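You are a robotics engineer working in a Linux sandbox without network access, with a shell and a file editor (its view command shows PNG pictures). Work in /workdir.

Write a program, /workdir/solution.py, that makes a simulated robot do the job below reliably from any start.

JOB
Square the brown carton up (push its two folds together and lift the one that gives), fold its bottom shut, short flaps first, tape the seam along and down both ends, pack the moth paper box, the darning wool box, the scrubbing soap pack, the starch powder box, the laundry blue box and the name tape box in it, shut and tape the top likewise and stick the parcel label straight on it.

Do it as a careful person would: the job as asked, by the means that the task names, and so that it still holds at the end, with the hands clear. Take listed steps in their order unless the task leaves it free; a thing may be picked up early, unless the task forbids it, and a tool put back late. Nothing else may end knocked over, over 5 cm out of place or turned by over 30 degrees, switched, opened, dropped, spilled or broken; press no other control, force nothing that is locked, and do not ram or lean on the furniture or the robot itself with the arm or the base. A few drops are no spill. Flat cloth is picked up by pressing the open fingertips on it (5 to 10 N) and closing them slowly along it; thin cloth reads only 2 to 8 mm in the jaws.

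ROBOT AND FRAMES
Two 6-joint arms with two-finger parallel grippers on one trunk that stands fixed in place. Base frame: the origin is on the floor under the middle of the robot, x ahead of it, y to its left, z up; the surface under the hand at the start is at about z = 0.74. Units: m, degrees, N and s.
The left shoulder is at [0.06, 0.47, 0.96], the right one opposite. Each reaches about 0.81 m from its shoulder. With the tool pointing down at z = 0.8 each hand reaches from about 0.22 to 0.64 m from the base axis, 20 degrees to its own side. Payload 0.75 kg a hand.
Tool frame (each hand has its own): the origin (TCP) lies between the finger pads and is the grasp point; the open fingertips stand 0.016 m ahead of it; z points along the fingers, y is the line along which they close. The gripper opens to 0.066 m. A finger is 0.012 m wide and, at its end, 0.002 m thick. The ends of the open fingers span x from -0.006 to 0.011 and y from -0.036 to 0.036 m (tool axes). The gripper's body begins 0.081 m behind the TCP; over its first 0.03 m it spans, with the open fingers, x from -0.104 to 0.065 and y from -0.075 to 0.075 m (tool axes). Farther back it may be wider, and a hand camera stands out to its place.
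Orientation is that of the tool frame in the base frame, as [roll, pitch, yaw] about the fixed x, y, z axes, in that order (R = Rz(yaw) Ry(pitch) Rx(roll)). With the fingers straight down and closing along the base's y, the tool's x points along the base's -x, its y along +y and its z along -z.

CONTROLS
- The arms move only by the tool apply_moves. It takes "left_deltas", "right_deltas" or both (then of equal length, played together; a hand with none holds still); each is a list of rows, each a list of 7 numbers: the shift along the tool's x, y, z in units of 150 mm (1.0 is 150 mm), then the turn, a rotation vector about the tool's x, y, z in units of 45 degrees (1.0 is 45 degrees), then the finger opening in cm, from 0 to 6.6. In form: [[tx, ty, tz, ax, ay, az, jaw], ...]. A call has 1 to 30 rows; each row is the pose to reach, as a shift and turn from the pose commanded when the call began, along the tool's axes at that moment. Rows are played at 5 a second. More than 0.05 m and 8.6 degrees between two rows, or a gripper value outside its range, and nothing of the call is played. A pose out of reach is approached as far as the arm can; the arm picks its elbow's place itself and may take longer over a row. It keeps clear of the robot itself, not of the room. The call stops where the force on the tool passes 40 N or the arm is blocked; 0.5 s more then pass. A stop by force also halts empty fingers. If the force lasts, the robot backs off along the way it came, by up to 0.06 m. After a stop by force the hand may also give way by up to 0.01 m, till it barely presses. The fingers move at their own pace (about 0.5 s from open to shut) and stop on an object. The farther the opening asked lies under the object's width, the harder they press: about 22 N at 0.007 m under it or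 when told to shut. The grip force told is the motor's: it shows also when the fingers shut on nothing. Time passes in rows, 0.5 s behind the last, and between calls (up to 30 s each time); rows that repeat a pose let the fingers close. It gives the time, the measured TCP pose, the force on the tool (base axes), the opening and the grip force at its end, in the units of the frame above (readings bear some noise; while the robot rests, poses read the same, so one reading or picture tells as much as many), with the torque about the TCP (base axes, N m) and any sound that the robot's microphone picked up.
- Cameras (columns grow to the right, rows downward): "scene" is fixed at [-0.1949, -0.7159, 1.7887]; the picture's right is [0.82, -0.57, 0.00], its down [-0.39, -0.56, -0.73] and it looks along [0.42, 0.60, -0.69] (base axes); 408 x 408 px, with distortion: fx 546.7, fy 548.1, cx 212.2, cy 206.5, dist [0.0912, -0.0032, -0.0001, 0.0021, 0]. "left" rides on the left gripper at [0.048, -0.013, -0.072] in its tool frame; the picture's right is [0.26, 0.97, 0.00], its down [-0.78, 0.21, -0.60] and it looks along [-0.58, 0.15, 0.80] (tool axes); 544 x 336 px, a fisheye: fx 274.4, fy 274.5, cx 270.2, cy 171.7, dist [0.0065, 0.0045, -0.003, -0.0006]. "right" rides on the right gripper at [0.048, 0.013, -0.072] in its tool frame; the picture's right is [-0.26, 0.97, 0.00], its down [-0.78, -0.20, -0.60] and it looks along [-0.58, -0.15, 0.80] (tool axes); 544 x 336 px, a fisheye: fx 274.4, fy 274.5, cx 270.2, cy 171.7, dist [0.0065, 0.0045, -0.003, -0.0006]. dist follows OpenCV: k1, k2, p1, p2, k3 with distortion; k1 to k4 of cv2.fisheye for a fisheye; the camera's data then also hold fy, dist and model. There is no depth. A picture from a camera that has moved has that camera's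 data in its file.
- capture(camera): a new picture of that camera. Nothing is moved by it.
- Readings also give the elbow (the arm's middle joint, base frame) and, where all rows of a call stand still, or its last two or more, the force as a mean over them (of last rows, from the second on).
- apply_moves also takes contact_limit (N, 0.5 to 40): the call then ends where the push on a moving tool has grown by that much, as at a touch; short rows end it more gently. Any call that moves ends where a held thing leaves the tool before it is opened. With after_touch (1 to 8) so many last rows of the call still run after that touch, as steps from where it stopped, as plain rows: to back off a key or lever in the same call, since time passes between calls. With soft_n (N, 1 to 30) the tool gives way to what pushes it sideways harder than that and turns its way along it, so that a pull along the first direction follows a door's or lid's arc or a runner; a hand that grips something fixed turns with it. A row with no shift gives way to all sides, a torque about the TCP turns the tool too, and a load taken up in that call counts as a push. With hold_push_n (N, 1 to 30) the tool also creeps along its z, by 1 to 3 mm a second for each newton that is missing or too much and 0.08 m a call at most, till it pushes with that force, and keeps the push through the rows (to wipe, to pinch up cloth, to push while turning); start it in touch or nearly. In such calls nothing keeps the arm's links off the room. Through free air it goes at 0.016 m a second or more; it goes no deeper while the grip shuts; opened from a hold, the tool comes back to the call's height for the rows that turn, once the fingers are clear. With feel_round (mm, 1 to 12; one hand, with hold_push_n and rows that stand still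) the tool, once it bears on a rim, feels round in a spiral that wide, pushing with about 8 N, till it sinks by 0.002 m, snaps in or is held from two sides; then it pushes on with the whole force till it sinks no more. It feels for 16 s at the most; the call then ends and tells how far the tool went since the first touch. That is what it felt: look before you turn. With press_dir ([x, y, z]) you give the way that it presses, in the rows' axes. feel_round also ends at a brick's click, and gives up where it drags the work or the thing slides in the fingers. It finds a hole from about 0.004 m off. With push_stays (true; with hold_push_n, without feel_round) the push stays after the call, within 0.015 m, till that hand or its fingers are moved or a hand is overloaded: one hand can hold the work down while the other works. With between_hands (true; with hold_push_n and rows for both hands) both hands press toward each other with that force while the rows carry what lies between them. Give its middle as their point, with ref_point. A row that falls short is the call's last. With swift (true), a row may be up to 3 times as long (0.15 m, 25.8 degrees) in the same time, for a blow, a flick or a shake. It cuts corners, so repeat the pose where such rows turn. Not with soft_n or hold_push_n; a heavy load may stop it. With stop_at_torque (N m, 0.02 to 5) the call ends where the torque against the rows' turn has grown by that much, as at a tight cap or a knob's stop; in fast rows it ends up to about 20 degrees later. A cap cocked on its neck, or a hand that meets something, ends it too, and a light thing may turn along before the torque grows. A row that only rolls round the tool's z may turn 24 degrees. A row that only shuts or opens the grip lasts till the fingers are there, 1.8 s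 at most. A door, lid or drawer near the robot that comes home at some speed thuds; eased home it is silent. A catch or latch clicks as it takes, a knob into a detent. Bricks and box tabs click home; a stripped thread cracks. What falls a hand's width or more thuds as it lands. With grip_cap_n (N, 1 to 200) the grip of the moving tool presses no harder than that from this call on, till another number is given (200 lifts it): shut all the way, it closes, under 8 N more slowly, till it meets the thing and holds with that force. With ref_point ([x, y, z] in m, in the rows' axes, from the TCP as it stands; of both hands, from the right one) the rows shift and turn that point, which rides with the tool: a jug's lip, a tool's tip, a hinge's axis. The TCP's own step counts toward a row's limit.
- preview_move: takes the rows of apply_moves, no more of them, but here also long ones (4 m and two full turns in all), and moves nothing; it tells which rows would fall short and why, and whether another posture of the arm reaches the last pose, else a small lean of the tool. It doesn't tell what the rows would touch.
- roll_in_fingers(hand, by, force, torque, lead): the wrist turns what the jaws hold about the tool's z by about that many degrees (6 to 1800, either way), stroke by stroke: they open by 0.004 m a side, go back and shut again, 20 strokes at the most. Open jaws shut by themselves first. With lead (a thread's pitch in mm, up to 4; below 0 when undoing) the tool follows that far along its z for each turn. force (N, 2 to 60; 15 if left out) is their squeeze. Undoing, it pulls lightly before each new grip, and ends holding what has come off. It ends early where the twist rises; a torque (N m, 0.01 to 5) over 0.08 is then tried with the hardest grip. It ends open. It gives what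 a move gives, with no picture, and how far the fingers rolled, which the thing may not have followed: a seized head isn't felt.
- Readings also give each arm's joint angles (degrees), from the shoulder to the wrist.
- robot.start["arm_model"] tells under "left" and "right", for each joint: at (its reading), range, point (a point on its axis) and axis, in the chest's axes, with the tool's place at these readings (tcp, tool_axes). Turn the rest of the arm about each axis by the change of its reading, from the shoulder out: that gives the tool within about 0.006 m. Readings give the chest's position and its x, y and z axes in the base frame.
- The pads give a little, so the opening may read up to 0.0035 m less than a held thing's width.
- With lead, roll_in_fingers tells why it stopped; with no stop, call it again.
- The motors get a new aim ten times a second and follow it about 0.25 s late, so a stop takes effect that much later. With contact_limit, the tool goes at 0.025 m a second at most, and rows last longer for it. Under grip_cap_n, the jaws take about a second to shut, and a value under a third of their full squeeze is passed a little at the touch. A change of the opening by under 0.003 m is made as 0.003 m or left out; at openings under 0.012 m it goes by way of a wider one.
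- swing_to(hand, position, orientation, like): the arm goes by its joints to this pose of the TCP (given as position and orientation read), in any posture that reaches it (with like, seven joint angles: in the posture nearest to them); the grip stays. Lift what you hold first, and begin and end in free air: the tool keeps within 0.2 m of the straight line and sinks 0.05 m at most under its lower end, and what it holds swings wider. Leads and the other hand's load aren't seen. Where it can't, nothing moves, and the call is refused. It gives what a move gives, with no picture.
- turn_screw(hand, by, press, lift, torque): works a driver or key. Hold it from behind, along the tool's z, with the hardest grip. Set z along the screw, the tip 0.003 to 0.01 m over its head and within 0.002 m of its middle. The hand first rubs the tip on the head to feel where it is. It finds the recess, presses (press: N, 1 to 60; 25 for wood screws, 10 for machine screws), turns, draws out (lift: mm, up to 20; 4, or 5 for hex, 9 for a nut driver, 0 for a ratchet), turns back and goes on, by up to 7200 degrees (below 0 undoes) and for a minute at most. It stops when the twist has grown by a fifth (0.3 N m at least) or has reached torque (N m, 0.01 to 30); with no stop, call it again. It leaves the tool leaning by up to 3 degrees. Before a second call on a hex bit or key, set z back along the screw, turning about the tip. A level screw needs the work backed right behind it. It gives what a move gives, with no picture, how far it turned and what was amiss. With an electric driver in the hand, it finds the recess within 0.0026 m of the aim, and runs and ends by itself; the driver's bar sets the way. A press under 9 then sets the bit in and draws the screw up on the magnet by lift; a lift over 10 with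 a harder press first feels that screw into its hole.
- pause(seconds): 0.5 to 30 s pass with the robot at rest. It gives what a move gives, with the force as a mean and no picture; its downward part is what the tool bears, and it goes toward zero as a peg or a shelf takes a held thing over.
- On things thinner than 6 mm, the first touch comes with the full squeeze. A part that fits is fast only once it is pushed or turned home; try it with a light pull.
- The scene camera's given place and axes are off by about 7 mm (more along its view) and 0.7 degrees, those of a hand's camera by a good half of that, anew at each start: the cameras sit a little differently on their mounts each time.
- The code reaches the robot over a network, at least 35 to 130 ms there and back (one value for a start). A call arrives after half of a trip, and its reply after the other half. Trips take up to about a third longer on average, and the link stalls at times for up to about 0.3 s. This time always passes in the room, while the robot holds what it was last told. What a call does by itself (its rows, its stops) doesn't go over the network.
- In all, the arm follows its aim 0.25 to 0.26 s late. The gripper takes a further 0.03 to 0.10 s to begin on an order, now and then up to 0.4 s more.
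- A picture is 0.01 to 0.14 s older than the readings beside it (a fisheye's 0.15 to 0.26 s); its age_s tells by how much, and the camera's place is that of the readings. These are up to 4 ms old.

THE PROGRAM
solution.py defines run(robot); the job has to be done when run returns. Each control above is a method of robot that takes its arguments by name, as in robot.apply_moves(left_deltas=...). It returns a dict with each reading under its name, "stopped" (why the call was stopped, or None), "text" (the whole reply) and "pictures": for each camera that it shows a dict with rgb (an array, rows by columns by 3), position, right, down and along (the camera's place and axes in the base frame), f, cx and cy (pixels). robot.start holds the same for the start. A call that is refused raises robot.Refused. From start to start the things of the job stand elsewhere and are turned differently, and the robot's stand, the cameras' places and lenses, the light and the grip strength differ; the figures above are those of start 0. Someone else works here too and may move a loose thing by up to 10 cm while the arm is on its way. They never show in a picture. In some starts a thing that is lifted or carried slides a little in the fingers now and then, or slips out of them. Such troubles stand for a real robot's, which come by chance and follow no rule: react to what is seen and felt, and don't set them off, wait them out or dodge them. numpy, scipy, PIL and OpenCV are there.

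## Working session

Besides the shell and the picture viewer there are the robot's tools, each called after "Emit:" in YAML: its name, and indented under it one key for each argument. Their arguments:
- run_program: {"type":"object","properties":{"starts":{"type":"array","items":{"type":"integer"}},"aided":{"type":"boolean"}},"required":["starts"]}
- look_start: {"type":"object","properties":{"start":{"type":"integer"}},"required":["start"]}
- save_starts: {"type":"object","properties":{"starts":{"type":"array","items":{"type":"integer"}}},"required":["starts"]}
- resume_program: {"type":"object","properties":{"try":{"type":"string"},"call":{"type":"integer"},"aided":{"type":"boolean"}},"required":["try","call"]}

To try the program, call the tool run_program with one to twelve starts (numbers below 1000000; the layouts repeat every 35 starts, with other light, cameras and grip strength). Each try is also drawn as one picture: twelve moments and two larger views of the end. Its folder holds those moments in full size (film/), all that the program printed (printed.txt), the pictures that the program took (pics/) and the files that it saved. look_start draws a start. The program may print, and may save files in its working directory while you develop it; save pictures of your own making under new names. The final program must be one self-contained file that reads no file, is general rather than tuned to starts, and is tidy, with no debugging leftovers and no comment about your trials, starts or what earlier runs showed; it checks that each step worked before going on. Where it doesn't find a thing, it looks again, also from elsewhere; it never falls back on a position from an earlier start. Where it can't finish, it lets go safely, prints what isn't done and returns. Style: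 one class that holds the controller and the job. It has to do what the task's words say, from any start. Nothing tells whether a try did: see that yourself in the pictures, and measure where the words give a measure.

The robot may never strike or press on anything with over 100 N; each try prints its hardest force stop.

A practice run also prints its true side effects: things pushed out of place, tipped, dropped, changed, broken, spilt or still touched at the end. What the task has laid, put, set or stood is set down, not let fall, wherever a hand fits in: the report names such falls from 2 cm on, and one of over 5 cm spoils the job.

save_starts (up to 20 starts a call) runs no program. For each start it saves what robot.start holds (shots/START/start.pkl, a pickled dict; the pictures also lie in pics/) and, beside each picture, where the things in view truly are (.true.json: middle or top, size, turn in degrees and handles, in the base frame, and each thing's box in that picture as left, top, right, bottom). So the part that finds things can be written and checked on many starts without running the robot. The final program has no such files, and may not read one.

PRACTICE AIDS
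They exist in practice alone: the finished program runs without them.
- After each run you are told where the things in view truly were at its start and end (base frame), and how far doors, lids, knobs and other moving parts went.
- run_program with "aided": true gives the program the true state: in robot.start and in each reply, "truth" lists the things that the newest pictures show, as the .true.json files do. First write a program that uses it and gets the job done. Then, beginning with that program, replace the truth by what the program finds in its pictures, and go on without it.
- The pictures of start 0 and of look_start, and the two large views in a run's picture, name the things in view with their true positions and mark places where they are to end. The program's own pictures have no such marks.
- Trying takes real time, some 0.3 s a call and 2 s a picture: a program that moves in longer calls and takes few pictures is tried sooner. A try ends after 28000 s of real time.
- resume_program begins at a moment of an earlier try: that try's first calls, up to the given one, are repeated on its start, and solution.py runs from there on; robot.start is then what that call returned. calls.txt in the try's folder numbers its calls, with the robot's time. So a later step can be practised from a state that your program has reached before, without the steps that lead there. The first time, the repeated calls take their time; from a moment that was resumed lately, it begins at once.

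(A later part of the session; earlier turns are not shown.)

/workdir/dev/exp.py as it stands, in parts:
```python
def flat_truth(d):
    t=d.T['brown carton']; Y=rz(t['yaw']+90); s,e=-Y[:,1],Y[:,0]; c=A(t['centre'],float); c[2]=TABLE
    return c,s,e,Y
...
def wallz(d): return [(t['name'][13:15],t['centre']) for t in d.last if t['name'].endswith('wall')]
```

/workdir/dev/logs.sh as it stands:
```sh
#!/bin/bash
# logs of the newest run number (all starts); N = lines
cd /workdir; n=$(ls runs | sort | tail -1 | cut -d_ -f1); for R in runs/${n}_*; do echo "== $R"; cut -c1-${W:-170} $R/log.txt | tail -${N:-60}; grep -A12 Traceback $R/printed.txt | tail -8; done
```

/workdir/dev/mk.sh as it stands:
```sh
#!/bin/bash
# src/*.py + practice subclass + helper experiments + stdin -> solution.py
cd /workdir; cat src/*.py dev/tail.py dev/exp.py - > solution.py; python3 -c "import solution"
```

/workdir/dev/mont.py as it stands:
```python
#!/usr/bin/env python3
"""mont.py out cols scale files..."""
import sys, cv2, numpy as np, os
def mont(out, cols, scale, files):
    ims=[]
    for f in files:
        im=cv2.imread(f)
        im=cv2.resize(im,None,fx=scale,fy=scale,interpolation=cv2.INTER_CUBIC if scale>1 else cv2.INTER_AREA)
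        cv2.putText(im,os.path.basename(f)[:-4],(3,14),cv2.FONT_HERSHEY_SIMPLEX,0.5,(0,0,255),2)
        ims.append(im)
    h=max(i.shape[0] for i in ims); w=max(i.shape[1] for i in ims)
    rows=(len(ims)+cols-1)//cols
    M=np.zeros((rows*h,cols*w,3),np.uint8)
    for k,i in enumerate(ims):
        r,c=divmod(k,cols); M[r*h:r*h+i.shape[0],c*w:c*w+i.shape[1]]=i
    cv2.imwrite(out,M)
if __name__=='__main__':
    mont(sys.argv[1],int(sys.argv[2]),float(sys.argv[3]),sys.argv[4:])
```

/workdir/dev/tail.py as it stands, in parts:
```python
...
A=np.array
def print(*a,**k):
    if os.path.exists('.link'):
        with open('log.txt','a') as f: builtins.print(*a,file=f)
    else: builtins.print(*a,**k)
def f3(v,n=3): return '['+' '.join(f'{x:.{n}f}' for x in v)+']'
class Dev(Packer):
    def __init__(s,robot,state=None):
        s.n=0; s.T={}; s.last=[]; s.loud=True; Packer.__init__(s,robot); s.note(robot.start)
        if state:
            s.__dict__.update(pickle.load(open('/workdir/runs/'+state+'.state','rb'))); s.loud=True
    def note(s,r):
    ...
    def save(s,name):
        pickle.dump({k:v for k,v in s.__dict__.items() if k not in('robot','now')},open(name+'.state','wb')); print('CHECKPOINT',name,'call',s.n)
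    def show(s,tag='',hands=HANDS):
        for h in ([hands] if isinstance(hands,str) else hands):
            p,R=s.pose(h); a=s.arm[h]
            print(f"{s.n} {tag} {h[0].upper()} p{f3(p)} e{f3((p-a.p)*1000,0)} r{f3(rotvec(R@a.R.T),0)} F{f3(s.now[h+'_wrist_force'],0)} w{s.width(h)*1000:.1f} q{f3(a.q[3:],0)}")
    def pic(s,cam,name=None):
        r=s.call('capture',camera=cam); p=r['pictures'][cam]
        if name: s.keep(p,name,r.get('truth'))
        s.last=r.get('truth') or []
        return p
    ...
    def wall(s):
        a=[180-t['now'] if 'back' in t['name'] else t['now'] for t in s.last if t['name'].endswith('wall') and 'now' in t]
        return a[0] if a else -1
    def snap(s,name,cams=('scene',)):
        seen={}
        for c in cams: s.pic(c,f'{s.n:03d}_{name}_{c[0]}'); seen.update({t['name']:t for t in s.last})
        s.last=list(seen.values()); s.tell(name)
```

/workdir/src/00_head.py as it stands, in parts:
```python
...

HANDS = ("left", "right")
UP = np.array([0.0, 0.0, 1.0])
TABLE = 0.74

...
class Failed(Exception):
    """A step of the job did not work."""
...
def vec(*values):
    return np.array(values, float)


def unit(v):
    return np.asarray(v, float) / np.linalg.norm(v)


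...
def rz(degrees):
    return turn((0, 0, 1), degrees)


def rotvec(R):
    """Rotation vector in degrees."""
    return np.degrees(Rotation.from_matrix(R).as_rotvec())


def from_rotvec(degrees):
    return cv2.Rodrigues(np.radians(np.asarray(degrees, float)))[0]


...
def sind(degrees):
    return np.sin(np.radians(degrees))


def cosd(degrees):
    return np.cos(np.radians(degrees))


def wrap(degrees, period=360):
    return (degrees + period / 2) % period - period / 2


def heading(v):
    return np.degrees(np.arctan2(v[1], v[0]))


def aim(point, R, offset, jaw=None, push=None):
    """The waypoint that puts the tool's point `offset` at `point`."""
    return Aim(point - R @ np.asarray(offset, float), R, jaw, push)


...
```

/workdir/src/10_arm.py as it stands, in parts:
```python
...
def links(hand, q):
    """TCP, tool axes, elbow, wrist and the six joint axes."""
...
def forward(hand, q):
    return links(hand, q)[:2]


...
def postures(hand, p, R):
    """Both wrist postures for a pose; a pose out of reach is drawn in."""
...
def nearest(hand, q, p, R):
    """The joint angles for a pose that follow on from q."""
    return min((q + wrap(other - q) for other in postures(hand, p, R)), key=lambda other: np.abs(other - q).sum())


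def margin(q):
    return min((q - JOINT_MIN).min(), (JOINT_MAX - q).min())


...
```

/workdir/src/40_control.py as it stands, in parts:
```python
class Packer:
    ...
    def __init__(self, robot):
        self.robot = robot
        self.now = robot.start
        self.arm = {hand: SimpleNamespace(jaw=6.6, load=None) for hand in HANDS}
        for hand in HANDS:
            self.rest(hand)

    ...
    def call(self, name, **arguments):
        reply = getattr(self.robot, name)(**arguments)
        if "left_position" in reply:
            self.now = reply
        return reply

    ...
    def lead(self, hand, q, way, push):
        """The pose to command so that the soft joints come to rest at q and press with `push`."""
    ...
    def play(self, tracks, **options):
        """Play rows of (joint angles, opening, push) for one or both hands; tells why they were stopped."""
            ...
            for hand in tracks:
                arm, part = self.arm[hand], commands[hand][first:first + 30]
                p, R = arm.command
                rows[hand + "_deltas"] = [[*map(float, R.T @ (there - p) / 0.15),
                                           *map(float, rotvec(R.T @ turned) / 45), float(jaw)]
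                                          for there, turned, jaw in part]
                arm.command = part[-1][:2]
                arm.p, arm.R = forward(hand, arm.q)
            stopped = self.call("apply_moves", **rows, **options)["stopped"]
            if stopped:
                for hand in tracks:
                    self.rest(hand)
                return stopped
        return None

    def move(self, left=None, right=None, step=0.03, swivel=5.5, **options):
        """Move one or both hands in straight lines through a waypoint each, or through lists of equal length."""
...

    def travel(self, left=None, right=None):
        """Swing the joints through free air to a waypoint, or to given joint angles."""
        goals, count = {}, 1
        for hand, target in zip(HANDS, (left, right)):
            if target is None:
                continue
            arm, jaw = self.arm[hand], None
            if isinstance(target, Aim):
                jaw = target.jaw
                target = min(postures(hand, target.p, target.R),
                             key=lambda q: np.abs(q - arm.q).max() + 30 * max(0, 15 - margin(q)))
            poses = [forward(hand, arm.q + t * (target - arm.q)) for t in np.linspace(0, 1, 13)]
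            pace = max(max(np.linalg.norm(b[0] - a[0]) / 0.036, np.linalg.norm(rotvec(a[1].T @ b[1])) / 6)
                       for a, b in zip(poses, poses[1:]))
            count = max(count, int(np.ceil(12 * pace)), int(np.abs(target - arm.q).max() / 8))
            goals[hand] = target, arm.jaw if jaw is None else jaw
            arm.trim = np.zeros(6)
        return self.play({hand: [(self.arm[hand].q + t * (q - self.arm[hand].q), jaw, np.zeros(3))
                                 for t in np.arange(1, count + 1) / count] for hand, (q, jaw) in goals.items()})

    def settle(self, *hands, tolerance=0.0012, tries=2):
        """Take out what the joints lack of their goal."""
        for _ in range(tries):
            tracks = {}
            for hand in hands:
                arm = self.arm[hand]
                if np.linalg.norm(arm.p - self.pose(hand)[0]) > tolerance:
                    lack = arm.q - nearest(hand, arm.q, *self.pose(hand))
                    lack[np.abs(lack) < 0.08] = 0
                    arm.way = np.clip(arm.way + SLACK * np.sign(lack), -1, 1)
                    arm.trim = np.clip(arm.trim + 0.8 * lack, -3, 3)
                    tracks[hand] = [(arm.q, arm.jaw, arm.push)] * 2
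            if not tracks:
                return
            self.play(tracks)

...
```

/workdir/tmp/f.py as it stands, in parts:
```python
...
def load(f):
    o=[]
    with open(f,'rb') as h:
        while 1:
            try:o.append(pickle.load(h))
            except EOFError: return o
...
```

```bash
cd /workdir && W=260 dev/logs.sh
```

```text
== runs/037_start5
0 (6.6, 6.6) 90 [('ri', [0.434, -0.113, 0.845]), ('le', [0.394, 0.127, 0.849]), ('ba', [0.414, 0.006, 0.934])] ['[-0.5 5.6 -3.7]', '[4.2 -5.3 -3.2]']
     [('ri', [0.433, -0.113, 0.845]), ('le', [0.393, 0.127, 0.849]), ('ba', [0.413, 0.007, 0.934])] 90.2
-15 (6.6, 6.6) 90 [('ri', [0.425, -0.113, 0.845]), ('le', [0.387, 0.128, 0.847]), ('ba', [0.406, 0.007, 0.933])] ['[0.4 7.7 -3.4]', '[3.8 -7.0 -3.4]']
     [('ri', [0.425, -0.113, 0.845]), ('le', [0.386, 0.128, 0.847]), ('ba', [0.406, 0.007, 0.933])] 90.2
15 (6.6, 6.6) 90 [('ri', [0.421, -0.117, 0.845]), ('le', [0.38, 0.124, 0.847]), ('ba', [0.4, 0.002, 0.932])] ['[0.8 8.1 -3.0]', '[4.6 -6.9 -3.6]']
     [('ri', [0.42, -0.117, 0.845]), ('le', [0.379, 0.124, 0.846]), ('ba', [0.399, 0.002, 0.932])] 89.3
0 (1.5, 1.5) 90 [('ri', [0.412, -0.117, 0.845]), ('le', [0.371, 0.123, 0.85]), ('ba', [0.392, 0.002, 0.934])] ['[0.2 6.4 -3.6]', '[3.6 -6.4 -3.3]']
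     [('ri', [0.411, -0.117, 0.846]), ('le', [0.371, 0.123, 0.85]), ('ba', [0.391, 0.002, 0.935])] 90.3
   T pre bato=0 bawa=90 in[0.344 -0.003 0.828] y-80 lebo=-0 leto=-0 lewa=90 ribo=0 rito=0 riwa=90
100 pinch R p[0.308 -0.037 0.914] e[1 1 -1] r[-0 -0 0] F[-2 -3 2] w0.0 q[20 -70 83]
   T l1 babo=0 bato=0 bawa=84 lebo=-0 leto=-0 lewa=96 ribo=0 rito=0 riwa=96
[('ba', [0.383, 0.072, 0.915]), ('ri', [0.373, -0.058, 0.828]), ('le', [0.391, 0.185, 0.828])]
   T l2 babo=0 bato=0 bawa=86 lebo=-0 leto=-0 lewa=94 ribo=0 rito=0 riwa=94
[('le', [0.391, 0.183, 0.828]), ('ba', [0.382, 0.067, 0.915]), ('ri', [0.373, -0.06, 0.829])]
104 up R p[0.310 -0.040 1.074] e[2 -2 -1] r[-0 -0 -0] F[0 -0 -2] w0.0 q[30 -42 67]
   T l3 babo=0 bato=0 bawa=86 lebo=-0 leto=-0 lewa=94 ribo=0 rito=0 riwa=94
[('le', [0.391, 0.183, 0.828]), ('ba', [0.382, 0.067, 0.915]), ('ri', [0.373, -0.06, 0.829])]
```

View /workdir/runs/037_start5/film.png

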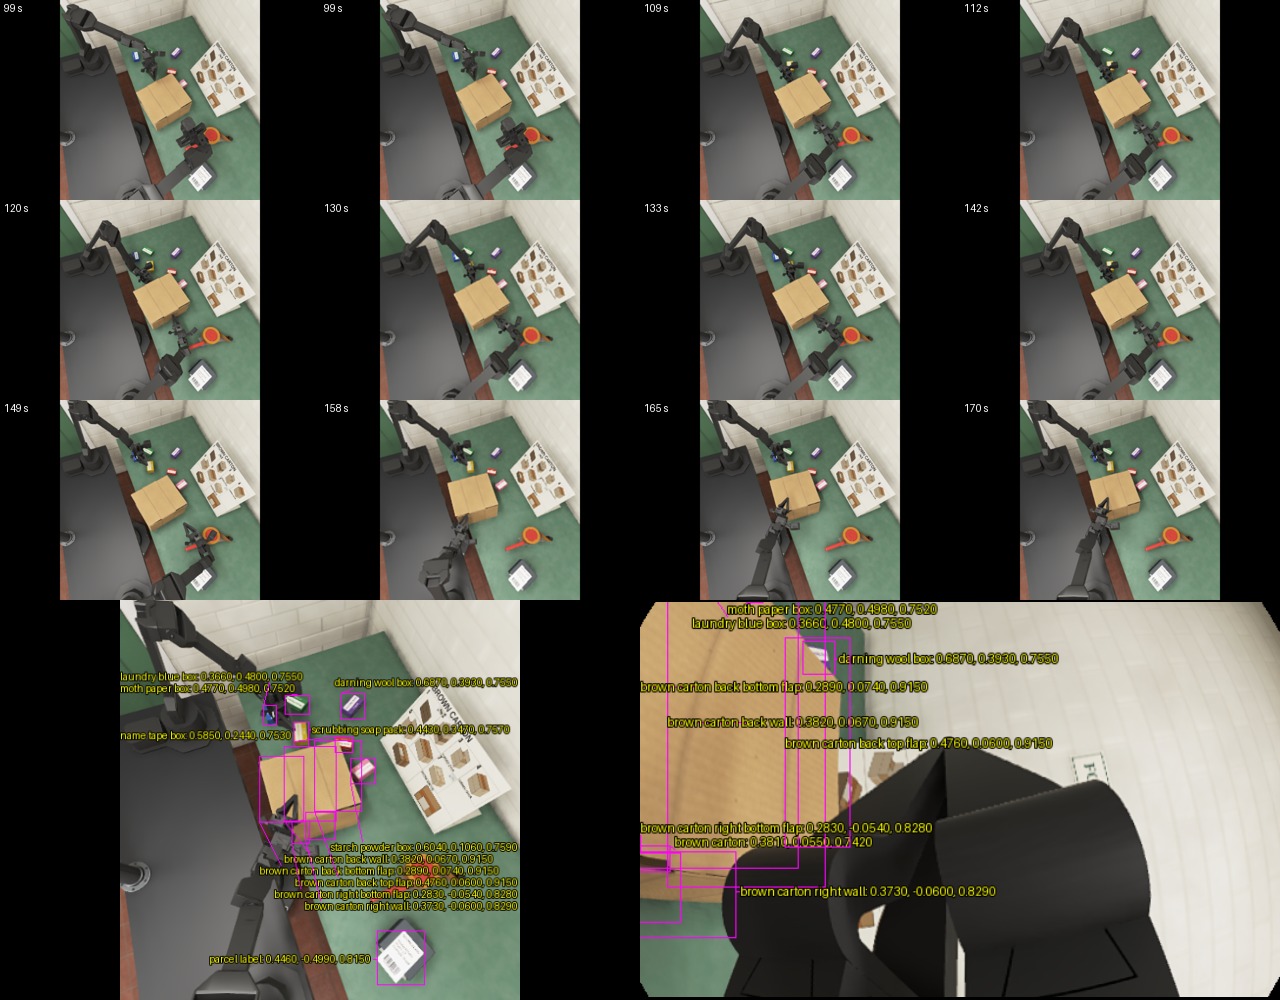

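```bash
cd /workdir && cat >> dev/exp.py <<'E'
def sq(h,s,a,tilt,centre,gap,f,jaw=6.6,half=0.1235):
    """hand h on the short wall; a = roll about s (0: D405 up), tilt about tool y (+: hand toward the D405 side)"""
    far=np.cross(UP,s); w=s*(1 if h=='left' else -1); o=far*sind(a)+UP*cosd(a); z=cosd(tilt)*w-sind(tilt)*o; x=-(cosd(tilt)*o+sind(tilt)*w)
    return aim(centre-w*(half+gap),np.column_stack([x,np.cross(z,x),z]),TIP,jaw,w*f)
def centre_truth(d):
    T={t['name'][13:]:t for t in d.last if t['name'].startswith('brown carton')}
    if 'left wall' in T and 'right wall' in T:
        l,r=A(T['left wall']['centre']),A(T['right wall']['centre']); return (l+r)/2,unit((r-l)*[1,1,0])
    print('no walls',list(T))
E
dev/mk.sh <<'E'
def run(robot):
    d=Dev(robot,'031_start5/c'); d.pic('scene'); c,s,e,Y=flat_truth(d); rad=lambda t:s*cosd(t)+UP*sind(t)
    c=c+0.002*UP+0.085*rad(d.wall()); first=True
    both=lambda *a:[sq(h,s,*a) for h in HANDS]
    for a,tilt in ((0,15),(0,25),(0,35),(0,45),(-45,25)):
        if first: d.travel(*both(a,tilt,c+0.13*UP,0.05,0)); first=False
        d.move(*both(a,tilt,c,0.025,0)); d.move(*both(a,tilt,c,0,0),step=0.008); d.move(*both(a,tilt,c,0,13))
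        d.move(*both(a,tilt,c+0.025*UP,0,13),step=0.02); d.pic('scene'); print(a,tilt,wallz(d),[f3(d.now[h+'_wrist_force'],1) for h in HANDS])
        d.call('pause',seconds=2); d.pic('scene'); print('    ',wallz(d),d.wall())
        d.move(*both(a,tilt,c+0.003*UP,0,13),step=0.01); d.move(*both(a,tilt,c+0.003*UP,0.025,0)); d.pic('scene')
        r=centre_truth(d)
        if r: c,s=r
E
```

```text
(no output)
```

Emit:
resume_program:
  try: "031_start5"
  call: 54
  aided: true

```text
start 5: the program ran to its end; ended at 161 s after 52 calls; force stops 0; side effects: none; picture: runs/038_start5/film.png
truly, at the start (base frame, m): brown carton middle [0.403, 0.074, 0.742], turned -79.0 degrees; moth paper box middle [0.477, 0.498, 0.752], turned 127.0 degrees; brown carton inside top [0.359, 0.066, 0.828], turned -79.0 degrees; darning wool box middle [0.687, 0.393, 0.755], turned 31.0 degrees; scrubbing soap pack middle [0.443, 0.347, 0.757], turned 75.0 degrees; starch powder box middle [0.604, 0.106, 0.759], turned -163.0 degrees; laundry blue box middle [0.366, 0.48, 0.755], turned -98.0 degrees; name tape box middle [0.585, 0.244, 0.753], turned 147.0 degrees; parcel label middle [0.446, -0.499, 0.815], turned -71.0 degrees; brown carton front bottom flap middle [0.311, 0.057, 0.742], turned to 0.0 degrees (shut 90.0, open 0.0); brown carton left bottom flap middle [0.308, 0.092, 0.749], turned to 0.0 degrees (shut 90.0, open 0.0); brown carton back bottom flap middle [0.342, -0.11, 0.752], turned to 0.0 degrees (shut 90.0, open 0.0); brown carton left wall middle [0.396, 0.109, 0.749], turned to 2.0 degrees (shut 90.0, open 0.0); brown carton back wall middle [0.434, -0.093, 0.752], turned to 178.0 degrees (shut 90.0, open 0.0); brown carton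 left top flap middle [0.485, 0.125, 0.749], turned to 0.0 degrees (shut 90.0, open 0.0); brown carton front top flap middle [0.495, 0.092, 0.742], turned to 0.0 degrees (shut 90.0, open 0.0)
truly, at the end (base frame, m): brown carton middle [0.399, 0.098, 0.742], turned -65.0 degrees; moth paper box middle [0.477, 0.498, 0.752], turned 127.0 degrees; darning wool box middle [0.687, 0.393, 0.755], turned 31.0 degrees; scrubbing soap pack middle [0.443, 0.347, 0.757], turned 75.0 degrees; starch powder box middle [0.606, 0.107, 0.759], turned -162.0 degrees; laundry blue box middle [0.366, 0.48, 0.755], turned -98.0 degrees; name tape box middle [0.585, 0.244, 0.753], turned 147.0 degrees; parcel label middle [0.446, -0.499, 0.815], turned -71.0 degrees; brown carton left wall middle [0.358, 0.184, 0.825], turned to 72.0 degrees (shut 90.0, open 0.0); brown carton right wall middle [0.463, -0.036, 0.824], turned to 72.0 degrees (shut 90.0, open 0.0); brown carton right bottom flap middle [0.381, -0.074, 0.824], turned to 1.1 degrees (shut 90.0, open 0.0); brown carton left top flap middle [0.439, 0.223, 0.825], turned to 0.0 degrees (shut 90.0, open 0.0); brown carton left bottom flap middle [0.277, 0.145, 0.825], turned to 0.0 degrees (shut 90.0, open 0.0); brown carton right top flap middle [0.543, 0.003, 0.824], turned to 1.2 degrees (shut 90.0, open 0.0); brown carton back wall middle [0.421, 0.05, 0.907], turned to 108.0 degrees (shut 90.0, open 0.0); brown carton back bottom flap middle [0.337, 0.01, 0.907], turned to 0.1 degrees (shut 90.0, open 0.0)
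truly, parts that move: brown carton front bottom flap turns from 90 (shut) to 0 (open) degrees: 0 at the start, 0 to 1.1 on the way, 1 at the end; brown carton left bottom flap turns from 90 (shut) to 0 (open) degrees: 0 at the start, 0 to 0 on the way, 0 at the end; brown carton back bottom flap turns from 90 (shut) to 0 (open) degrees: 0 at the start, 0 to 0.1 on the way, 0.1 at the end; brown carton left wall turns from 90 (shut) to 0 (open) degrees: 2 at the start, 2 to 93.9 on the way, 72 at the end; brown carton back wall turns from 90 (shut) to 0 (open) degrees: 178 at the start, 86.1 to 178 on the way, 108 at the end; brown carton left top flap turns from 90 (shut) to 0 (open) degrees: 0 at the start, 0 to 0 on the way, 0 at the end; brown carton front top flap turns from 90 (shut) to 0 (open) degrees: 0 at the start, 0 to 0 on the way, 0 at the end; brown carton back top flap turns from 90 (shut) to 0 (open) degrees: 0 at the start, 0 to 0.1 on the way, 0 at the end
```

```bash
cd /workdir && W=260 dev/logs.sh
```

```text
== runs/038_start5
0 15 [('ri', [0.438, -0.115, 0.851]), ('le', [0.392, 0.125, 0.855]), ('ba', [0.418, -0.013, 0.938])] ['[-1.1 6.8 -3.2]', '[5.4 -6.5 -3.3]']
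     [('ri', [0.437, -0.115, 0.852]), ('le', [0.391, 0.125, 0.855]), ('ba', [0.418, -0.014, 0.938])] 77.4
0 25 [('ri', [0.423, -0.098, 0.883]), ('le', [0.385, 0.136, 0.833]), ('ba', [0.402, -0.016, 0.937])] ['[1.4 0.2 -2.8]', '[1.9 0.2 -2.1]']
     [('ri', [0.424, -0.098, 0.882]), ('le', [0.385, 0.137, 0.832]), ('ba', [0.403, -0.016, 0.936])] 53.2
0 35 [('le', [0.372, 0.149, 0.835]), ('ri', [0.41, -0.084, 0.892]), ('ba', [0.387, -0.007, 0.94])] ['[0.5 0.6 -2.5]', '[4.3 0.8 -2.7]']
     [('le', [0.372, 0.15, 0.835]), ('ri', [0.409, -0.084, 0.892]), ('ba', [0.387, -0.007, 0.94])] 48.6
0 45 [('ri', [0.417, -0.062, 0.89]), ('le', [0.361, 0.166, 0.828]), ('ba', [0.391, 0.013, 0.936])] ['[-0.7 1.7 -2.1]', '[2.0 -0.6 -3.2]']
     [('ri', [0.416, -0.062, 0.891]), ('le', [0.361, 0.166, 0.828]), ('ba', [0.391, 0.013, 0.937])] 46.9
  !! 96 right LIMIT [25 44 101 101 61 -192]
  >> 97 right hand out of reach, approached as far as the arm can: row 8 (row 8: joint 6 at its end (1 is at the shoulder); short by 0.003 m and 6.0 degrees)
  !! 97 right LIMIT [25 44 101 101 61 -192]
  !! 98 right LIMIT [29 45 100 104 59 -192]
  !! 99 right LIMIT [29 45 100 104 59 -192]
-45 25 [('le', [0.363, 0.176, 0.827]), ('ri', [0.47, -0.021, 0.919]), ('ba', [0.424, 0.064, 0.958])] ['[0.8 -0.8 -2.2]', '[0.8 -1.3 -2.8]']
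     [('le', [0.362, 0.177, 0.827]), ('ri', [0.469, -0.021, 0.92]), ('ba', [0.423, 0.064, 0.959])] 56.4
  !! 103 right LIMIT [29 44 100 104 59 -192]
  !! 104 right LIMIT [25 44 101 101 61 -192]
```

```bash
cd /workdir && cat dev/lay.py && python3 - <<'E'
import json,glob,numpy as np
for i in range(35):
    T={}
    for f in glob.glob(f'shots/{i}/pics/*.true.json'):
        j=json.load(open(f)); 
        for t in (j if isinstance(j,list) else j.get('things',j.get('truth',[]))): T[t['name']]=t
    c=T.get('brown carton'); g=T.get('red tape gun'); l=T.get('parcel label')
    print(i, c and (c['centre'][:2],c['yaw']), 'G',g and (g['centre'][:2],g['yaw']), 'L',l and (l['centre'][:2],l['yaw']))
E
```

```text
import sys; sys.path.insert(0,'/workdir/dev')
from lib import *
def things(n):
    T={}
    for c in ('scene','left','right'):
        for t in json.load(open(f'/workdir/shots/{n}/pics/000_{c}.true.json'))['things']: T[t['name']]=t
    return T
if __name__=='__main__':
    W=300; img=np.full((5*W,7*W,3),255,np.uint8)
    for n in range(35):
        T=things(n); ox,oy=(n%7)*W,(n//7)*W
        px=lambda p:(int(ox+W/2-p[1]*200),int(oy+W-40-p[0]*200*1.0))
        def box(c,L,Wd,yaw,col):
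            a=np.radians(yaw); u=A([np.cos(a),np.sin(a)]); v=A([-u[1],u[0]]); c=A(c[:2])
            cv2.polylines(img,[A([px(c+i*u*L/2+j*v*Wd/2) for i,j in((1,1),(1,-1),(-1,-1),(-1,1))])],True,col,1,cv2.LINE_AA)
        for h in HANDS: cv2.circle(img,px(shoulder(h)),4,(0,0,0),-1); cv2.ellipse(img,px(shoulder(h)),(118,118),0,180,360,(210,210,210),1)
        for k,t in T.items():
            if k=='brown carton': c,s,e,Y=cframe(t); box(c+0.085*s,0.41,0.272,t['yaw'],(0,100,200))
            elif k.startswith('brown') or k.startswith('goal'): continue
            elif 'size' in t and 'centre' in t: box(t['centre'],t['size'][0],t['size'][1],t['yaw'],(0,0,255) if 'gun' in k else (200,0,0))
        cv2.putText(img,str(n),(ox+5,oy+60),0,0.6,(0,0,0))
    cv2.imwrite('/workdir/tmp/v.png',img)
    for k,t in things(5).items(): print({a:b for a,b in t.items() if a not in('box',)})
0 None G None L ([0.344, -0.344], -122.0)
1 None G None L ([0.51, -0.455], -90.0)
2 ([0.408, 0.157], -92.0) G None L ([0.579, -0.385], -115.0)
3 ([0.45, 0.185], -90.0) G None L ([0.51, -0.355], -90.0)
4 ([0.313, 0.02], -87.0) G None L ([0.57, -0.506], -91.0)
5 ([0.403, 0.074], -79.0) G None L ([0.446, -0.499], -71.0)
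6 ([0.397, 0.138], -87.0) G ([0.407, -0.241], 22.0) L ([0.475, -0.442], -103.0)
7 ([0.345, 0.06], -83.0) G None L ([0.448, -0.552], -67.0)
8 ([0.417, 0.153], -87.0) G None L ([0.42, -0.435], -116.0)
9 ([0.4, 0.035], -90.0) G None L ([0.46, -0.505], -90.0)
10 ([0.435, 0.083], -88.0) G None L ([0.469, -0.456], -124.0)
11 ([0.383, 0.097], -84.0) G None L ([0.596, -0.429], -97.0)
12 None G None L ([0.625, -0.364], -93.0)
13 ([0.359, 0.002], -80.0) G None L ([0.363, -0.554], -58.0)
14 ([0.357, 0.019], -83.0) G None L ([0.444, -0.517], -125.0)
15 ([0.467, 0.098], -93.0) G ([0.455, -0.27], -7.0) L ([0.588, -0.459], -122.0)
16 ([0.371, 0.072], -75.0) G None L ([0.373, -0.483], -115.0)
17 ([0.5, 0.035], -90.0) G None L ([0.56, -0.505], -90.0)
18 ([0.49, 0.053], -90.0) G None L ([0.633, -0.464], -89.0)
19 ([0.352, 0.143], -54.0) G None L ([0.375, -0.445], -53.0)
20 ([0.425, 0.042], -90.0) G None L ([0.333, -0.505], -83.0)
21 ([0.403, 0.058], -94.0) G None L ([0.38, -0.502], -97.0)
22 ([0.393, 0.11], -84.0) G None L ([0.501, -0.456], -89.0)
23 ([0.426, 0.079], -92.0) G None L ([0.473, -0.454], -89.0)
24 ([0.4, 0.185], -90.0) G ([0.424, -0.197], 4.0) L ([0.46, -0.355], -90.0)
25 ([0.45, 0.085], -90.0) G None L ([0.51, -0.455], -90.0)
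26 ([0.45, 0.135], -90.0) G None L ([0.51, -0.405], -90.0)
27 ([0.414, 0.128], -65.0) G None L ([0.57, -0.474], -70.0)
28 ([0.401, 0.133], -67.0) G None L ([0.555, -0.495], -84.0)
29 ([0.432, 0.115], -74.0) G None L ([0.653, -0.409], -116.0)
30 ([0.45, 0.085], -90.0) G None L ([0.51, -0.455], -90.0)
31 ([0.4, 0.185], -90.0) G None L ([0.46, -0.355], -90.0)
32 ([0.4, 0.257], -72.0) G ([0.444, -0.195], 5.0) L ([0.464, -0.371], -85.0)
33 None G None L ([0.534, -0.45], -89.0)
34 ([0.45, -0.015], -90.0) G None L ([0.51, -0.555], -90.0)
```

```bash
cd /workdir && ls tmp | head -50; ls runs | tr '\n' ' '; grep -l "red tape gun" shots/*/pics/*.true.json | wc -l; python3 - <<'E'
import json
print(json.load(open('/workdir/shots/6/pics/000_scene.true.json'))['things'][:3])
E
ls runs/003_start0 runs/006_*/ | head -60
```

```text
a.py
cal_006_start36.pkl
cal_006_start6.pkl
f.py
k.py
m.png
r36.py
v.png
z.py
003_start6 004_start9 005_start36 006_start36 006_start6 007_start36 008_start36 009_start36 010_start36 011_start36 012_start36 013_start36 014_start5 015_start5 016_start5 017_start5 018_start5 019_start5 020_start5 021_start5 022_start36 023_start36 024_start5 025_start22 025_start5 026_start5 027_start22 027_start36 027_start5 028_start22 028_start36 028_start5 029_start22 029_start5 029_start6 030_start22 030_start5 031_start5 032_start5 033_start5 034_start5 035_start22 036_start5 037_start5 038_start5 18
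[{'name': 'brown carton', 'centre': [0.397, 0.138, 0.742], 'size': [0.24, 0.101, 0.004], 'yaw': -87.0, 'tilt': 0, 'foot_top_z': [0.74, 0.743]}, {'name': 'moth paper box', 'centre': [0.466, 0.389, 0.752], 'size': [0.09, 0.054, 0.024], 'yaw': 76.0, 'tilt': 0, 'foot_top_z': [0.74, 0.764], 'box': [129, 187, 156, 206]}, {'name': 'brown carton inside', 'top': [0.353, 0.136, 0.828], 'size': [0.228, 0.158], 'yaw': -87.0}]
runs/006_start36/:
L.pkl
c00.json
c00.png
c01.json
c01.png
c02.json
c02.png
c03.json
c03.png
c04.json
c04.png
c05.json
c05.png
c06.json
c06.png
c07.json
c07.png
c08.json
c08.png
c09.json
c09.png
c10.json
c10.png
c11.json
c11.png
c12.json
c12.png
c13.json
c13.png
c14.json
c14.png
c15.json
c15.png
c16.json
c16.png
c17.json
c17.png
c18.json
c18.png
c19.json
c19.png
c20.json
c20.png
c21.json
c21.png
c22.json
c22.png
c23.json
c23.png
c24.json
c24.png
c25.json
c25.png
calls.txt
film
film.png
pics
printed.txt
solution.pyls: cannot access 'runs/003_start0': No such file or directory
```

```bash
cd /workdir && python3 - <<'E'
s=open('src/40_control.py').read()
new='''    def posture(self, hand, path):
        """The joint angles at the start of a path from which the arm follows all of it best."""
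        def merit(start):
            q, least = start, margin(start)
            for a, b in zip(path, path[1:]):
                spin = rotvec(a.R.T @ b.R)
                count = 1 + int(max(np.linalg.norm(b.p - a.p) / 0.03, np.linalg.norm(spin) / 10))
                for t in np.arange(1, count + 1) / count:
                    q = nearest(hand, q, a.p + t * (b.p - a.p), a.R @ from_rotvec(t * spin))
                    least = min(least, margin(q))
            return 30 * min(least, 15) - np.abs(start - self.arm[hand].q).max()
        return max(postures(hand, path[0].p, path[0].R), key=merit)

    def travel(self, left=None, right=None):
        """Swing the joints through free air to given joint angles, a waypoint or the start of a path."""
        goals, count = {}, 1
        for hand, target in zip(HANDS, (left, right)):
            if target is None:
                continue
            arm, jaw = self.arm[hand], None
            if not isinstance(target, np.ndarray):
                path = [target] if isinstance(target, Aim) else target
                target, jaw = self.posture(hand, path), path[0].jaw
'''
a=s.index('    def travel('); b=s.index('            poses = [forward(hand, arm.q + t')
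open('src/40_control.py','w').write(s[:a]+new+s[b:])
E
cat >> dev/exp.py <<'E'
def pair(seq): return [list(x) for x in zip(*seq)]
def quarter(d,c,s,c2,s2,up=0.05,F=13,jaw=4.5,t0=0,t1=10):
    """lying carton (centre c) -> upside down at c2"""
    yaw=wrap(heading(s2)-heading(s))
    def at(u,lift,gap,f,h2=0):
        a=90*u; ss=rz(yaw*u)@s; far=np.cross(UP,ss); cc=c+(c2-c)*u; cc[2]=TABLE+0.136*sind(a)+0.0885*cosd(a)+lift
        H=cc+up*(UP*cosd(a)+far*sind(a))
        return [sq(h,ss,a-90,t0+(t1-t0)*u,H,gap,f,jaw) for h in HANDS]
    turn_=[at(u,0.015,0,F) for u in np.linspace(0,1,10)]
    d.travel(*pair([at(0,0.12,0.04,0),at(0,0,0.02,0)]+turn_)); d.move(*at(0,0,0.02,0)); d.settle(*HANDS)
    d.move(*at(0,0,0,0),step=0.008); d.move(*at(0,0,0,F)); d.show('hold')
    d.move(*pair(turn_[:5]),step=0.015); d.snap('half'); d.move(*pair(turn_[5:]),step=0.015); d.snap('turned'); print(wallz(d))
    d.move(*at(1,0,0,F),step=0.005); d.show('down'); d.move(*at(1,0,0,0)); d.move(*at(1,0,0.03,0),step=0.01); d.move(*at(1,0.1,0.06,0)); d.snap('free'); print(wallz(d))
def flap_aim(c,w,z0,ang,r,tilt,f=0,jaw=0,half=0.1185,along=0,flip=False):
    """tip on the outside of the flap whose wall faces -w"""
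    x=unit(cosd(tilt)*w+sind(tilt)*UP); z=sind(tilt)*w-cosd(tilt)*UP
    if flip: x=-x
    u=UP*cosd(ang)+w*sind(ang); nrm=-w*cosd(ang)+UP*sind(ang); P=c-w*half+np.cross(UP,w)*along; P[2]=z0
    return aim(P+r*u+0.006*nrm,np.column_stack([x,np.cross(z,x),z]),TIP,jaw,-nrm*f)
E
dev/mk.sh <<'E'
def run(robot):
    d=Dev(robot,'031_start5/c'); d.pic('scene'); c,s=centre_truth(d)
    quarter(d,c,s,A([0.40,0.0,0]),A([0,-1.0,0])); d.save('up'); c,s=centre_truth(d); z0=TABLE+0.186
    both=lambda *a:[flap_aim(c,w,z0,*a) for w in (s,-s)]
    d.travel(*pair([both(-25,0.07,22),both(90,0.05,22)])); d.settle(*HANDS)
    for T in ([0,15,30,45],[60,75,90],[105,120]):
        d.move(*pair([both(t,0.05,22) for t in T]),step=0.012); d.snap('f%d'%T[-1]); d.show()
    d.move(*pair([both(t,0.05,22) for t in (105,90,75,60,45,30,15)]),step=0.012); d.snap('rel')
E
```

```text
(no output)
```

Emit:
resume_program:
  try: "031_start5"
  call: 54
  aided: true

```text
start 5: the program ran to its end; ended at 138 s after 29 calls; force stops 0; side effects: none; picture: runs/039_start5/film.png
truly, at the start (base frame, m): brown carton middle [0.403, 0.074, 0.742], turned -79.0 degrees; moth paper box middle [0.477, 0.498, 0.752], turned 127.0 degrees; brown carton inside top [0.359, 0.066, 0.828], turned -79.0 degrees; darning wool box middle [0.687, 0.393, 0.755], turned 31.0 degrees; scrubbing soap pack middle [0.443, 0.347, 0.757], turned 75.0 degrees; starch powder box middle [0.604, 0.106, 0.759], turned -163.0 degrees; laundry blue box middle [0.366, 0.48, 0.755], turned -98.0 degrees; name tape box middle [0.585, 0.244, 0.753], turned 147.0 degrees; parcel label middle [0.446, -0.499, 0.815], turned -71.0 degrees; brown carton front bottom flap middle [0.311, 0.057, 0.742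], turned to 0.0 degrees (shut 90.0, open 0.0); brown carton left bottom flap middle [0.308, 0.092, 0.749], turned to 0.0 degrees (shut 90.0, open 0.0); brown carton back bottom flap middle [0.342, -0.11, 0.752], turned to 0.0 degrees (shut 90.0, open 0.0); brown carton left wall middle [0.396, 0.109, 0.749], turned to 2.0 degrees (shut 90.0, open 0.0); brown carton back wall middle [0.434, -0.093, 0.752], turned to 178.0 degrees (shut 90.0, open 0.0); brown carton left top flap middle [0.485, 0.125, 0.749], turned to 0.0 degrees (shut 90.0, open 0.0); brown carton front top flap middle [0.495, 0.092, 0.742], turned to 0.0 degrees (shut 90.0, open 0.0)
truly, at the end (base frame, m): moth paper box middle [0.477, 0.498, 0.752], turned 127.0 degrees; darning wool box middle [0.687, 0.393, 0.755], turned 31.0 degrees; scrubbing soap pack middle [0.443, 0.347, 0.757], turned 75.0 degrees; starch powder box middle [0.604, 0.106, 0.759], turned -163.0 degrees; laundry blue box middle [0.366, 0.48, 0.755], turned -98.0 degrees; name tape box middle [0.585, 0.244, 0.753], turned 147.0 degrees; parcel label middle [0.446, -0.499, 0.815], turned -71.0 degrees; red tape gun middle [0.593, -0.318, 0.769], turned -2.0 degrees; brown carton left top flap middle [0.41, 0.125, 0.829], turned to -0.2 degrees (shut 90.0, open 0.0); label feeder middle [0.47, -0.49, 0.777], turned -71.0 degrees; brown carton back top flap middle [0.468, 0.009, 0.914], turned to 1.3 degrees (shut 90.0, open 0.0); brown carton front top flap middle [0.461, 0.023, 0.743], turned to 1.3 degrees (shut 90.0, open 0.0); brown carton left wall middle [0.328, 0.087, 0.828], turned to 84.5 degrees (shut 90.0, open 0.0); brown carton right top flap middle [0.512, -0.096, 0.828], turned to 0.0 degrees (shut 90.0,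 open 0.0); brown carton right wall middle [0.43, -0.134, 0.828], turned to 84.5 degrees (shut 90.0, open 0.0); brown carton back wall middle [0.383, -0.03, 0.915], turned to 95.5 degrees (shut 90.0, open 0.0)
truly, parts that move: brown carton front bottom flap turns from 90 (shut) to 0 (open) degrees: 0 at the start, 0 to 0 on the way, 0 at the end; brown carton left bottom flap turns from 90 (shut) to 0 (open) degrees: 0 at the start, 0 to 0 on the way, -0 at the end; brown carton back bottom flap turns from 90 (shut) to 0 (open) degrees: 0 at the start, 0 to 0 on the way, 0 at the end; brown carton left wall turns from 90 (shut) to 0 (open) degrees: 2 at the start, 2 to 93.9 on the way, 84.5 at the end; brown carton back wall turns from 90 (shut) to 0 (open) degrees: 178 at the start, 86.1 to 178 on the way, 95.5 at the end; brown carton left top flap turns from 90 (shut) to 0 (open) degrees: 0 at the start, -0.2 to 0 on the way, -0.2 at the end; brown carton front top flap turns from 90 (shut) to 0 (open) degrees: 0 at the start, 0 to 1.3 on the way, 1.3 at the end; brown carton back top flap turns from 90 (shut) to 0 (open) degrees: 0 at the start, 0 to 5.8 on the way, 1.3 at the end
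```

```bash
cd /workdir && W=260 dev/logs.sh; R=$(ls -d runs/* | tail -1); python3 dev/mont.py tmp/m.png 4 0.75 $R/[0-9]*_s.png
```

```text
== runs/039_start5
  >> 56 right hand out of reach, approached as far as the arm can: row 18 (row 18: the arm can't take that pose from this posture; short by 0.009 m and 4.0 de
  >> 57 right hand out of reach, approached as far as the arm can: row 1 (row 1: the arm can't take that pose from this posture; short by 0.018 m and 5.0 degr
62 hold L p[0.469 0.079 0.929] e[73 -60 51] r[-18 64 51] F[-3 2 3] w45.5 q[-57 -79 -74]
62 hold R p[0.673 -0.284 0.843] e[227 -148 -36] r[-18 23 -77] F[-4 -1 2] w45.2 q[-84 -85 -53]
   T half bato=2 bawa=103 lebo=-0 leto=-0 lewa=77 rito=0 riwa=77
   T turned babo=0 bato=2 bawa=103 lebo=-0 leto=-0 lewa=77 rito=0 riwa=77
[('le', [0.36, 0.081, 0.827]), ('ba', [0.402, -0.054, 0.911]), ('ri', [0.433, -0.151, 0.826])]
67 down L p[0.485 0.103 0.889] e[35 -36 8] r[-21 64 50] F[0 0 1] w45.5 q[-81 -71 37]
67 down R p[0.679 -0.288 0.851] e[229 -149 -31] r[-18 22 -78] F[1 0 -1] w45.2 q[-81 -71 37]
   T free bato=1 bawa=96 lebo=-0 leto=-0 lewa=84 rito=0 riwa=84
[('le', [0.328, 0.087, 0.828]), ('ba', [0.383, -0.03, 0.915]), ('ri', [0.43, -0.134, 0.828])]
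CHECKPOINT up call 71
  >> 72 left hand out of reach, approached as far as the arm can: row 9 (row 9: joint 6 at its end (1 is at the shoulder); short by 0.003 m and 2.0 degrees)
  >> 73 left hand out of reach, approached as far as the arm can: row 1 (row 1: joint 6 at its end (1 is at the shoulder); short by 0.006 m and 3.0 degrees)
   T f45 bato=1 bawa=96 lebo=-0 leto=-0 lewa=84 rito=0 riwa=84
77  L p[0.537 0.227 0.842] e[198 163 -138] r[20 -50 -53] F[-2 1 2] w0.0 q[5 54 166]
77  R p[0.659 -0.368 0.903] e[240 -258 -76] r[-39 -63 113] F[-4 1 -0] w0.0 q[-158 -79 -81]
   T f90 bato=1 bawa=96 leto=-0 lewa=84 rito=0 riwa=84
79  L p[0.563 0.207 0.812] e[216 161 -134] r[21 -50 -53] F[-2 1 1] w0.0 q[5 50 166]
79  R p[0.686 -0.369 0.872] e[275 -275 -74] r[-40 -62 113] F[-4 -1 0] w0.0 q[-158 -74 -81]
   T f120 bato=1 bawa=96 leto=-0 lewa=84 rito=0 riwa=84
81  L p[0.585 0.205 0.799] e[240 156 -121] r[21 -50 -54] F[-1 1 2] w0.0 q[6 46 166]
81  R p[0.703 -0.349 0.864] e[290 -253 -56] r[-40 -62 113] F[-5 -1 -0] w0.0 q[-157 -70 -83]
   T rel bato=1 bawa=96 lebo=-0 leto=-0 lewa=84 rito=0 riwa=84
```

View /workdir/tmp/m.png

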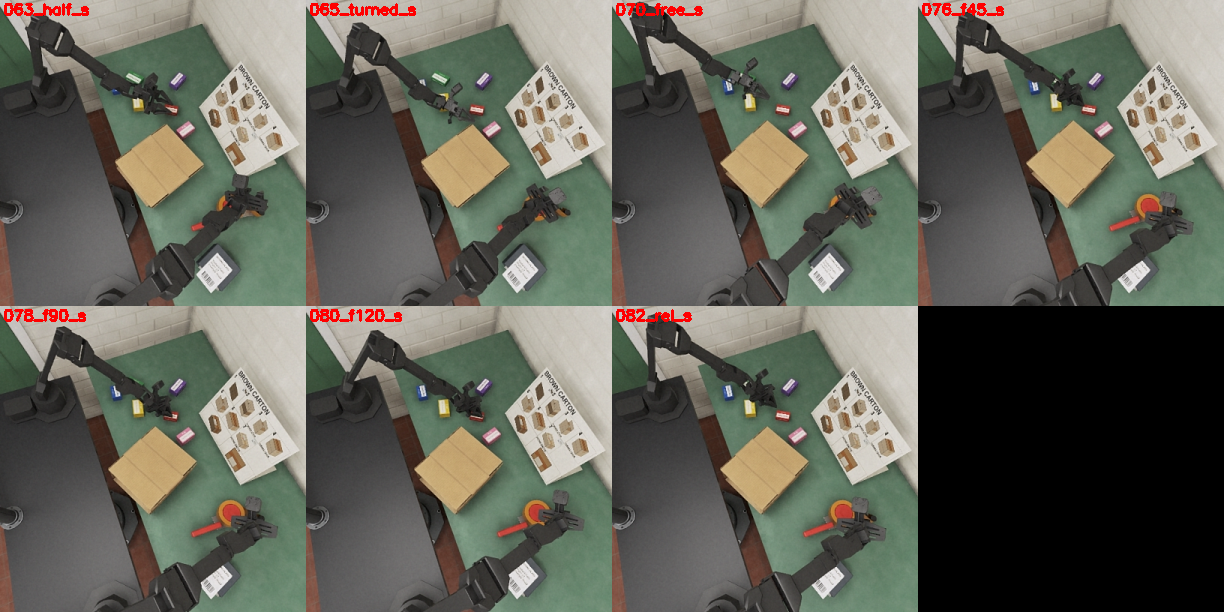

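```bash
cd /workdir && python3 - <<'E'
s=open('src/10_arm.py').read()
s+='''

# Corners of the hand in its tool frame: fingertips, finger rail, both cameras and the wrist.
HULL = np.array([(0.003, y, 0.016) for y in (-0.036, 0.036)] + [(0, 0, -0.03)]
                + [(x, y, z) for x in (-0.034, 0.019) for y in (-0.075, 0, 0.075) for z in (-0.072, -0.105)]
                + [(x, y, z) for x, zs in ((-0.104, (-0.087, -0.13)), (0.065, (-0.065, -0.1)))
                   for y in (-0.025, 0.025) for z in zs]
                + [(x, y, z) for x in (-0.03, 0.03) for y in (-0.035, 0.035) for z in (-0.16, -0.23)])
READY = vec(0, -25, 110)


class Block(namedtuple("Block", "centre yaw size top")):
    """An upright block that stands in the arms' way."""

    def distance(self, points):
        flat = np.abs((points[:, :2] - self.centre[:2]) @ rz(self.yaw)[:2, :2]) - np.asarray(self.size) / 2
        beyond = np.column_stack([flat, points[:, 2] - self.top])
        return (np.linalg.norm(np.maximum(beyond, 0), axis=1) + np.minimum(beyond.max(axis=1), 0)).min()
'''
open('src/10_arm.py','w').write(s)
s=open('src/40_control.py').read()
a=s.index('    def travel('); b=s.index('    def settle(')
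new='''    def room(self, hand, q):
        """How far the hand and what it holds stay from all else."""
        p, R = forward(hand, q)
        points = p + np.vstack([HULL, self.arm[hand].held]) @ R.T
        other = links(OTHER[hand], self.arm[OTHER[hand]].q)
        others = np.vstack([other[0] + np.vstack([HULL, self.arm[OTHER[hand]].held]) @ other[1].T,
                            np.linspace(other[2], other[3], 6)])
        return min(np.linalg.norm(points[:, None] - others, axis=2).min() - 0.03,
                   *(block.distance(points) for block in self.blocks.values()))

    def route(self, hand, goal):
        """Corners of a way through free air, in joint angles."""
        start = self.arm[hand].q
        ways = []
        for lift in (0, 12, 25, 40):
            first, last = (q - vec(0, min(lift, q[1] + 95), 0, 0, 0, 0) for q in (start, goal))
            if start[4] * goal[4] > 0:
                ways += [[first, goal], [last, goal], [first, last, goal]]
            for wrists in ((start, goal), (start, start, goal, goal)):
                high = [np.concatenate([READY, q[3:]]) for q in wrists]
                if start[4] * goal[4] <= 0:
                    for q in high[len(high) // 2 - 1:len(high) // 2 + 1]:
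                        q[4] = np.copysign(20, q[4])
                ways.append([first, *high, last, goal])
        wanted = min(0.03, self.room(hand, start) - 0.004, self.room(hand, goal) - 0.004)
        best = -np.inf, None
        for way in sorted(ways, key=lambda way: np.abs(np.diff([start, *way], axis=0))[:, :3].max(axis=1).sum()):
            least = min(self.room(hand, q) for a, b in zip([start, *way], way)
                        for q in np.linspace(a, b, 2 + int(np.abs((b - a) * JOINT_SWEEP).max() / 4)))
            if least >= wanted:
                return way
            best = max(best, (least, way), key=lambda pair: pair[0])
        return best[1]

    def travel(self, left=None, right=None):
        """Go through free air to given joint angles, a waypoint or the start of a path."""
        for hand, target in zip(HANDS, (left, right)):
            if target is None:
                continue
            arm = self.arm[hand]
            if not isinstance(target, np.ndarray):
                path = [target] if isinstance(target, Aim) else target
                target = self.posture(hand, path)
                arm.jaw = arm.jaw if path[0].jaw is None else path[0].jaw
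            arm.trim, track, q = np.zeros(6), [], arm.q
            for corner in self.route(hand, target):
                if q[4] * corner[4] <= 0:
                    self.follow(hand, track)
                    self.swing(hand, corner)
                    track = []
                else:
                    poses = [forward(hand, between) for between in np.linspace(q, corner, 13)]
                    pace = max(max(np.linalg.norm(b[0] - a[0]) / 0.044, np.linalg.norm(rotvec(a[1].T @ b[1])) / 7.5)
                               for a, b in zip(poses, poses[1:]))
                    track += list(np.linspace(q, corner, 1 + int(np.ceil(max(12 * pace, np.abs(corner - q).max() / 8)))))[1:]
                q = corner
            self.follow(hand, track or [target])

    def follow(self, hand, track):
        arm = self.arm[hand]
        stopped = track and self.play({hand: [(q, arm.jaw, np.zeros(3)) for q in track]})
        if stopped:
            raise Failed(f"the {hand} arm was held up on its way: {stopped}")

    def swing(self, hand, q):
        """Turn the joints straight to q, which may lie beyond the stretched wrist."""
        arm = self.arm[hand]
        arm.way = np.sign(q - arm.q)
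        arm.command = self.lead(hand, q, arm.way, np.zeros(3))
        self.call("swing_to", hand=hand, position=arm.command[0].tolist(), like=np.insert(q, 2, 0).tolist(),
                  orientation=Rotation.from_matrix(arm.command[1]).as_euler("xyz", degrees=True).tolist())
        arm.q, arm.push = q, np.zeros(3)
        arm.p, arm.R = forward(hand, q)

'''
s=s[:a]+new+s[b:]
s=s.replace('''            stopped = self.call("apply_moves", **rows, **options)["stopped"]
''','''            reply = self.call("apply_moves", **rows, **options)
            stopped = reply["stopped"] or ("out of reach" in reply["text"] and "out of reach")
''')
s=s.replace("SimpleNamespace(jaw=6.6, load=None) for hand in HANDS}","""SimpleNamespace(jaw=6.6, load=None, held=np.zeros((0, 3))) for hand in HANDS}
        self.blocks = {"table": Block(vec(0.6, 0), 0, (3, 3), TABLE + 0.06),
                       "stand": Block(vec(-0.2, 0), 0, (0.76, 1.4), TABLE + 0.1),
                       "board": Block(vec(0.9, 0), 0, (0.44, 1.0), TABLE + 0.33)}""")
open('src/40_control.py','w').write(s)
s=open('src/00_head.py').read()
s=s.replace('HANDS = ("left", "right")\n','HANDS = ("left", "right")\nOTHER = {"left": "right", "right": "left"}\n')
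open('src/00_head.py','w').write(s)
s=open('src/10_arm.py').read()
s=s.replace('READY = vec(0, -25, 110)\n','READY = vec(0, -25, 110)\nJOINT_SWEEP = vec(1, 1, 1, 0.5, 0.5, 0.25)\n')
open('src/10_arm.py','w').write(s)
s=open('dev/tail.py').read()
s=s.replace("s.loud=True\n    def note","s.loud=True\n            for a in s.arm.values(): a.__dict__.setdefault('held',np.zeros((0,3)))\n    def note")
s=s.replace("pickle.dump({k:v for k,v in s.__dict__.items() if k not in('robot','now')},open(name+'.state','wb'))","pickle.dump({k:v for k,v in s.__dict__.items() if k not in('robot','now','blocks')}|{'B':{k:tuple(b) for k,b in s.blocks.items()}},open(name+'.state','wb'))")
s=s.replace("            for a in s.arm.values(): a.__dict__","            s.blocks.update({k:Block(*b) for k,b in getattr(s,'B',{}).items()})\n            for a in s.arm.values(): a.__dict__")
open('dev/tail.py','w').write(s)
E
dev/mk.sh <<'E'
def run(robot):
    d=Dev(robot,'031_start5/c'); d.pic('scene'); c,s=centre_truth(d); d.blocks['carton']=Block(c,heading(s),(0.26,0.28),0.92)
    quarter(d,c,s,A([0.40,0.0,0]),A([0,-1.0,0])); c,s=centre_truth(d); z0=TABLE+0.186;  d.blocks['carton']=Block(c,heading(s),(0.25,0.18),1.012); d.save('up')
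    both=lambda *a:[flap_aim(c,w,z0,*a) for w in (s,-s)]
    d.travel(*pair([both(-35,0.08,22),both(90,0.05,22)])); d.settle(*HANDS)
    for T in ([0,15,30,45],[60,75,90],[105,120]):
        d.move(*pair([both(t,0.05,22) for t in T]),step=0.012); d.snap('f%d'%T[-1]); d.show()
    d.move(*pair([both(t,0.05,22) for t in (105,90,75,60,45,30,15)]),step=0.012); d.snap('rel')
E
```

```text
(no output)
```

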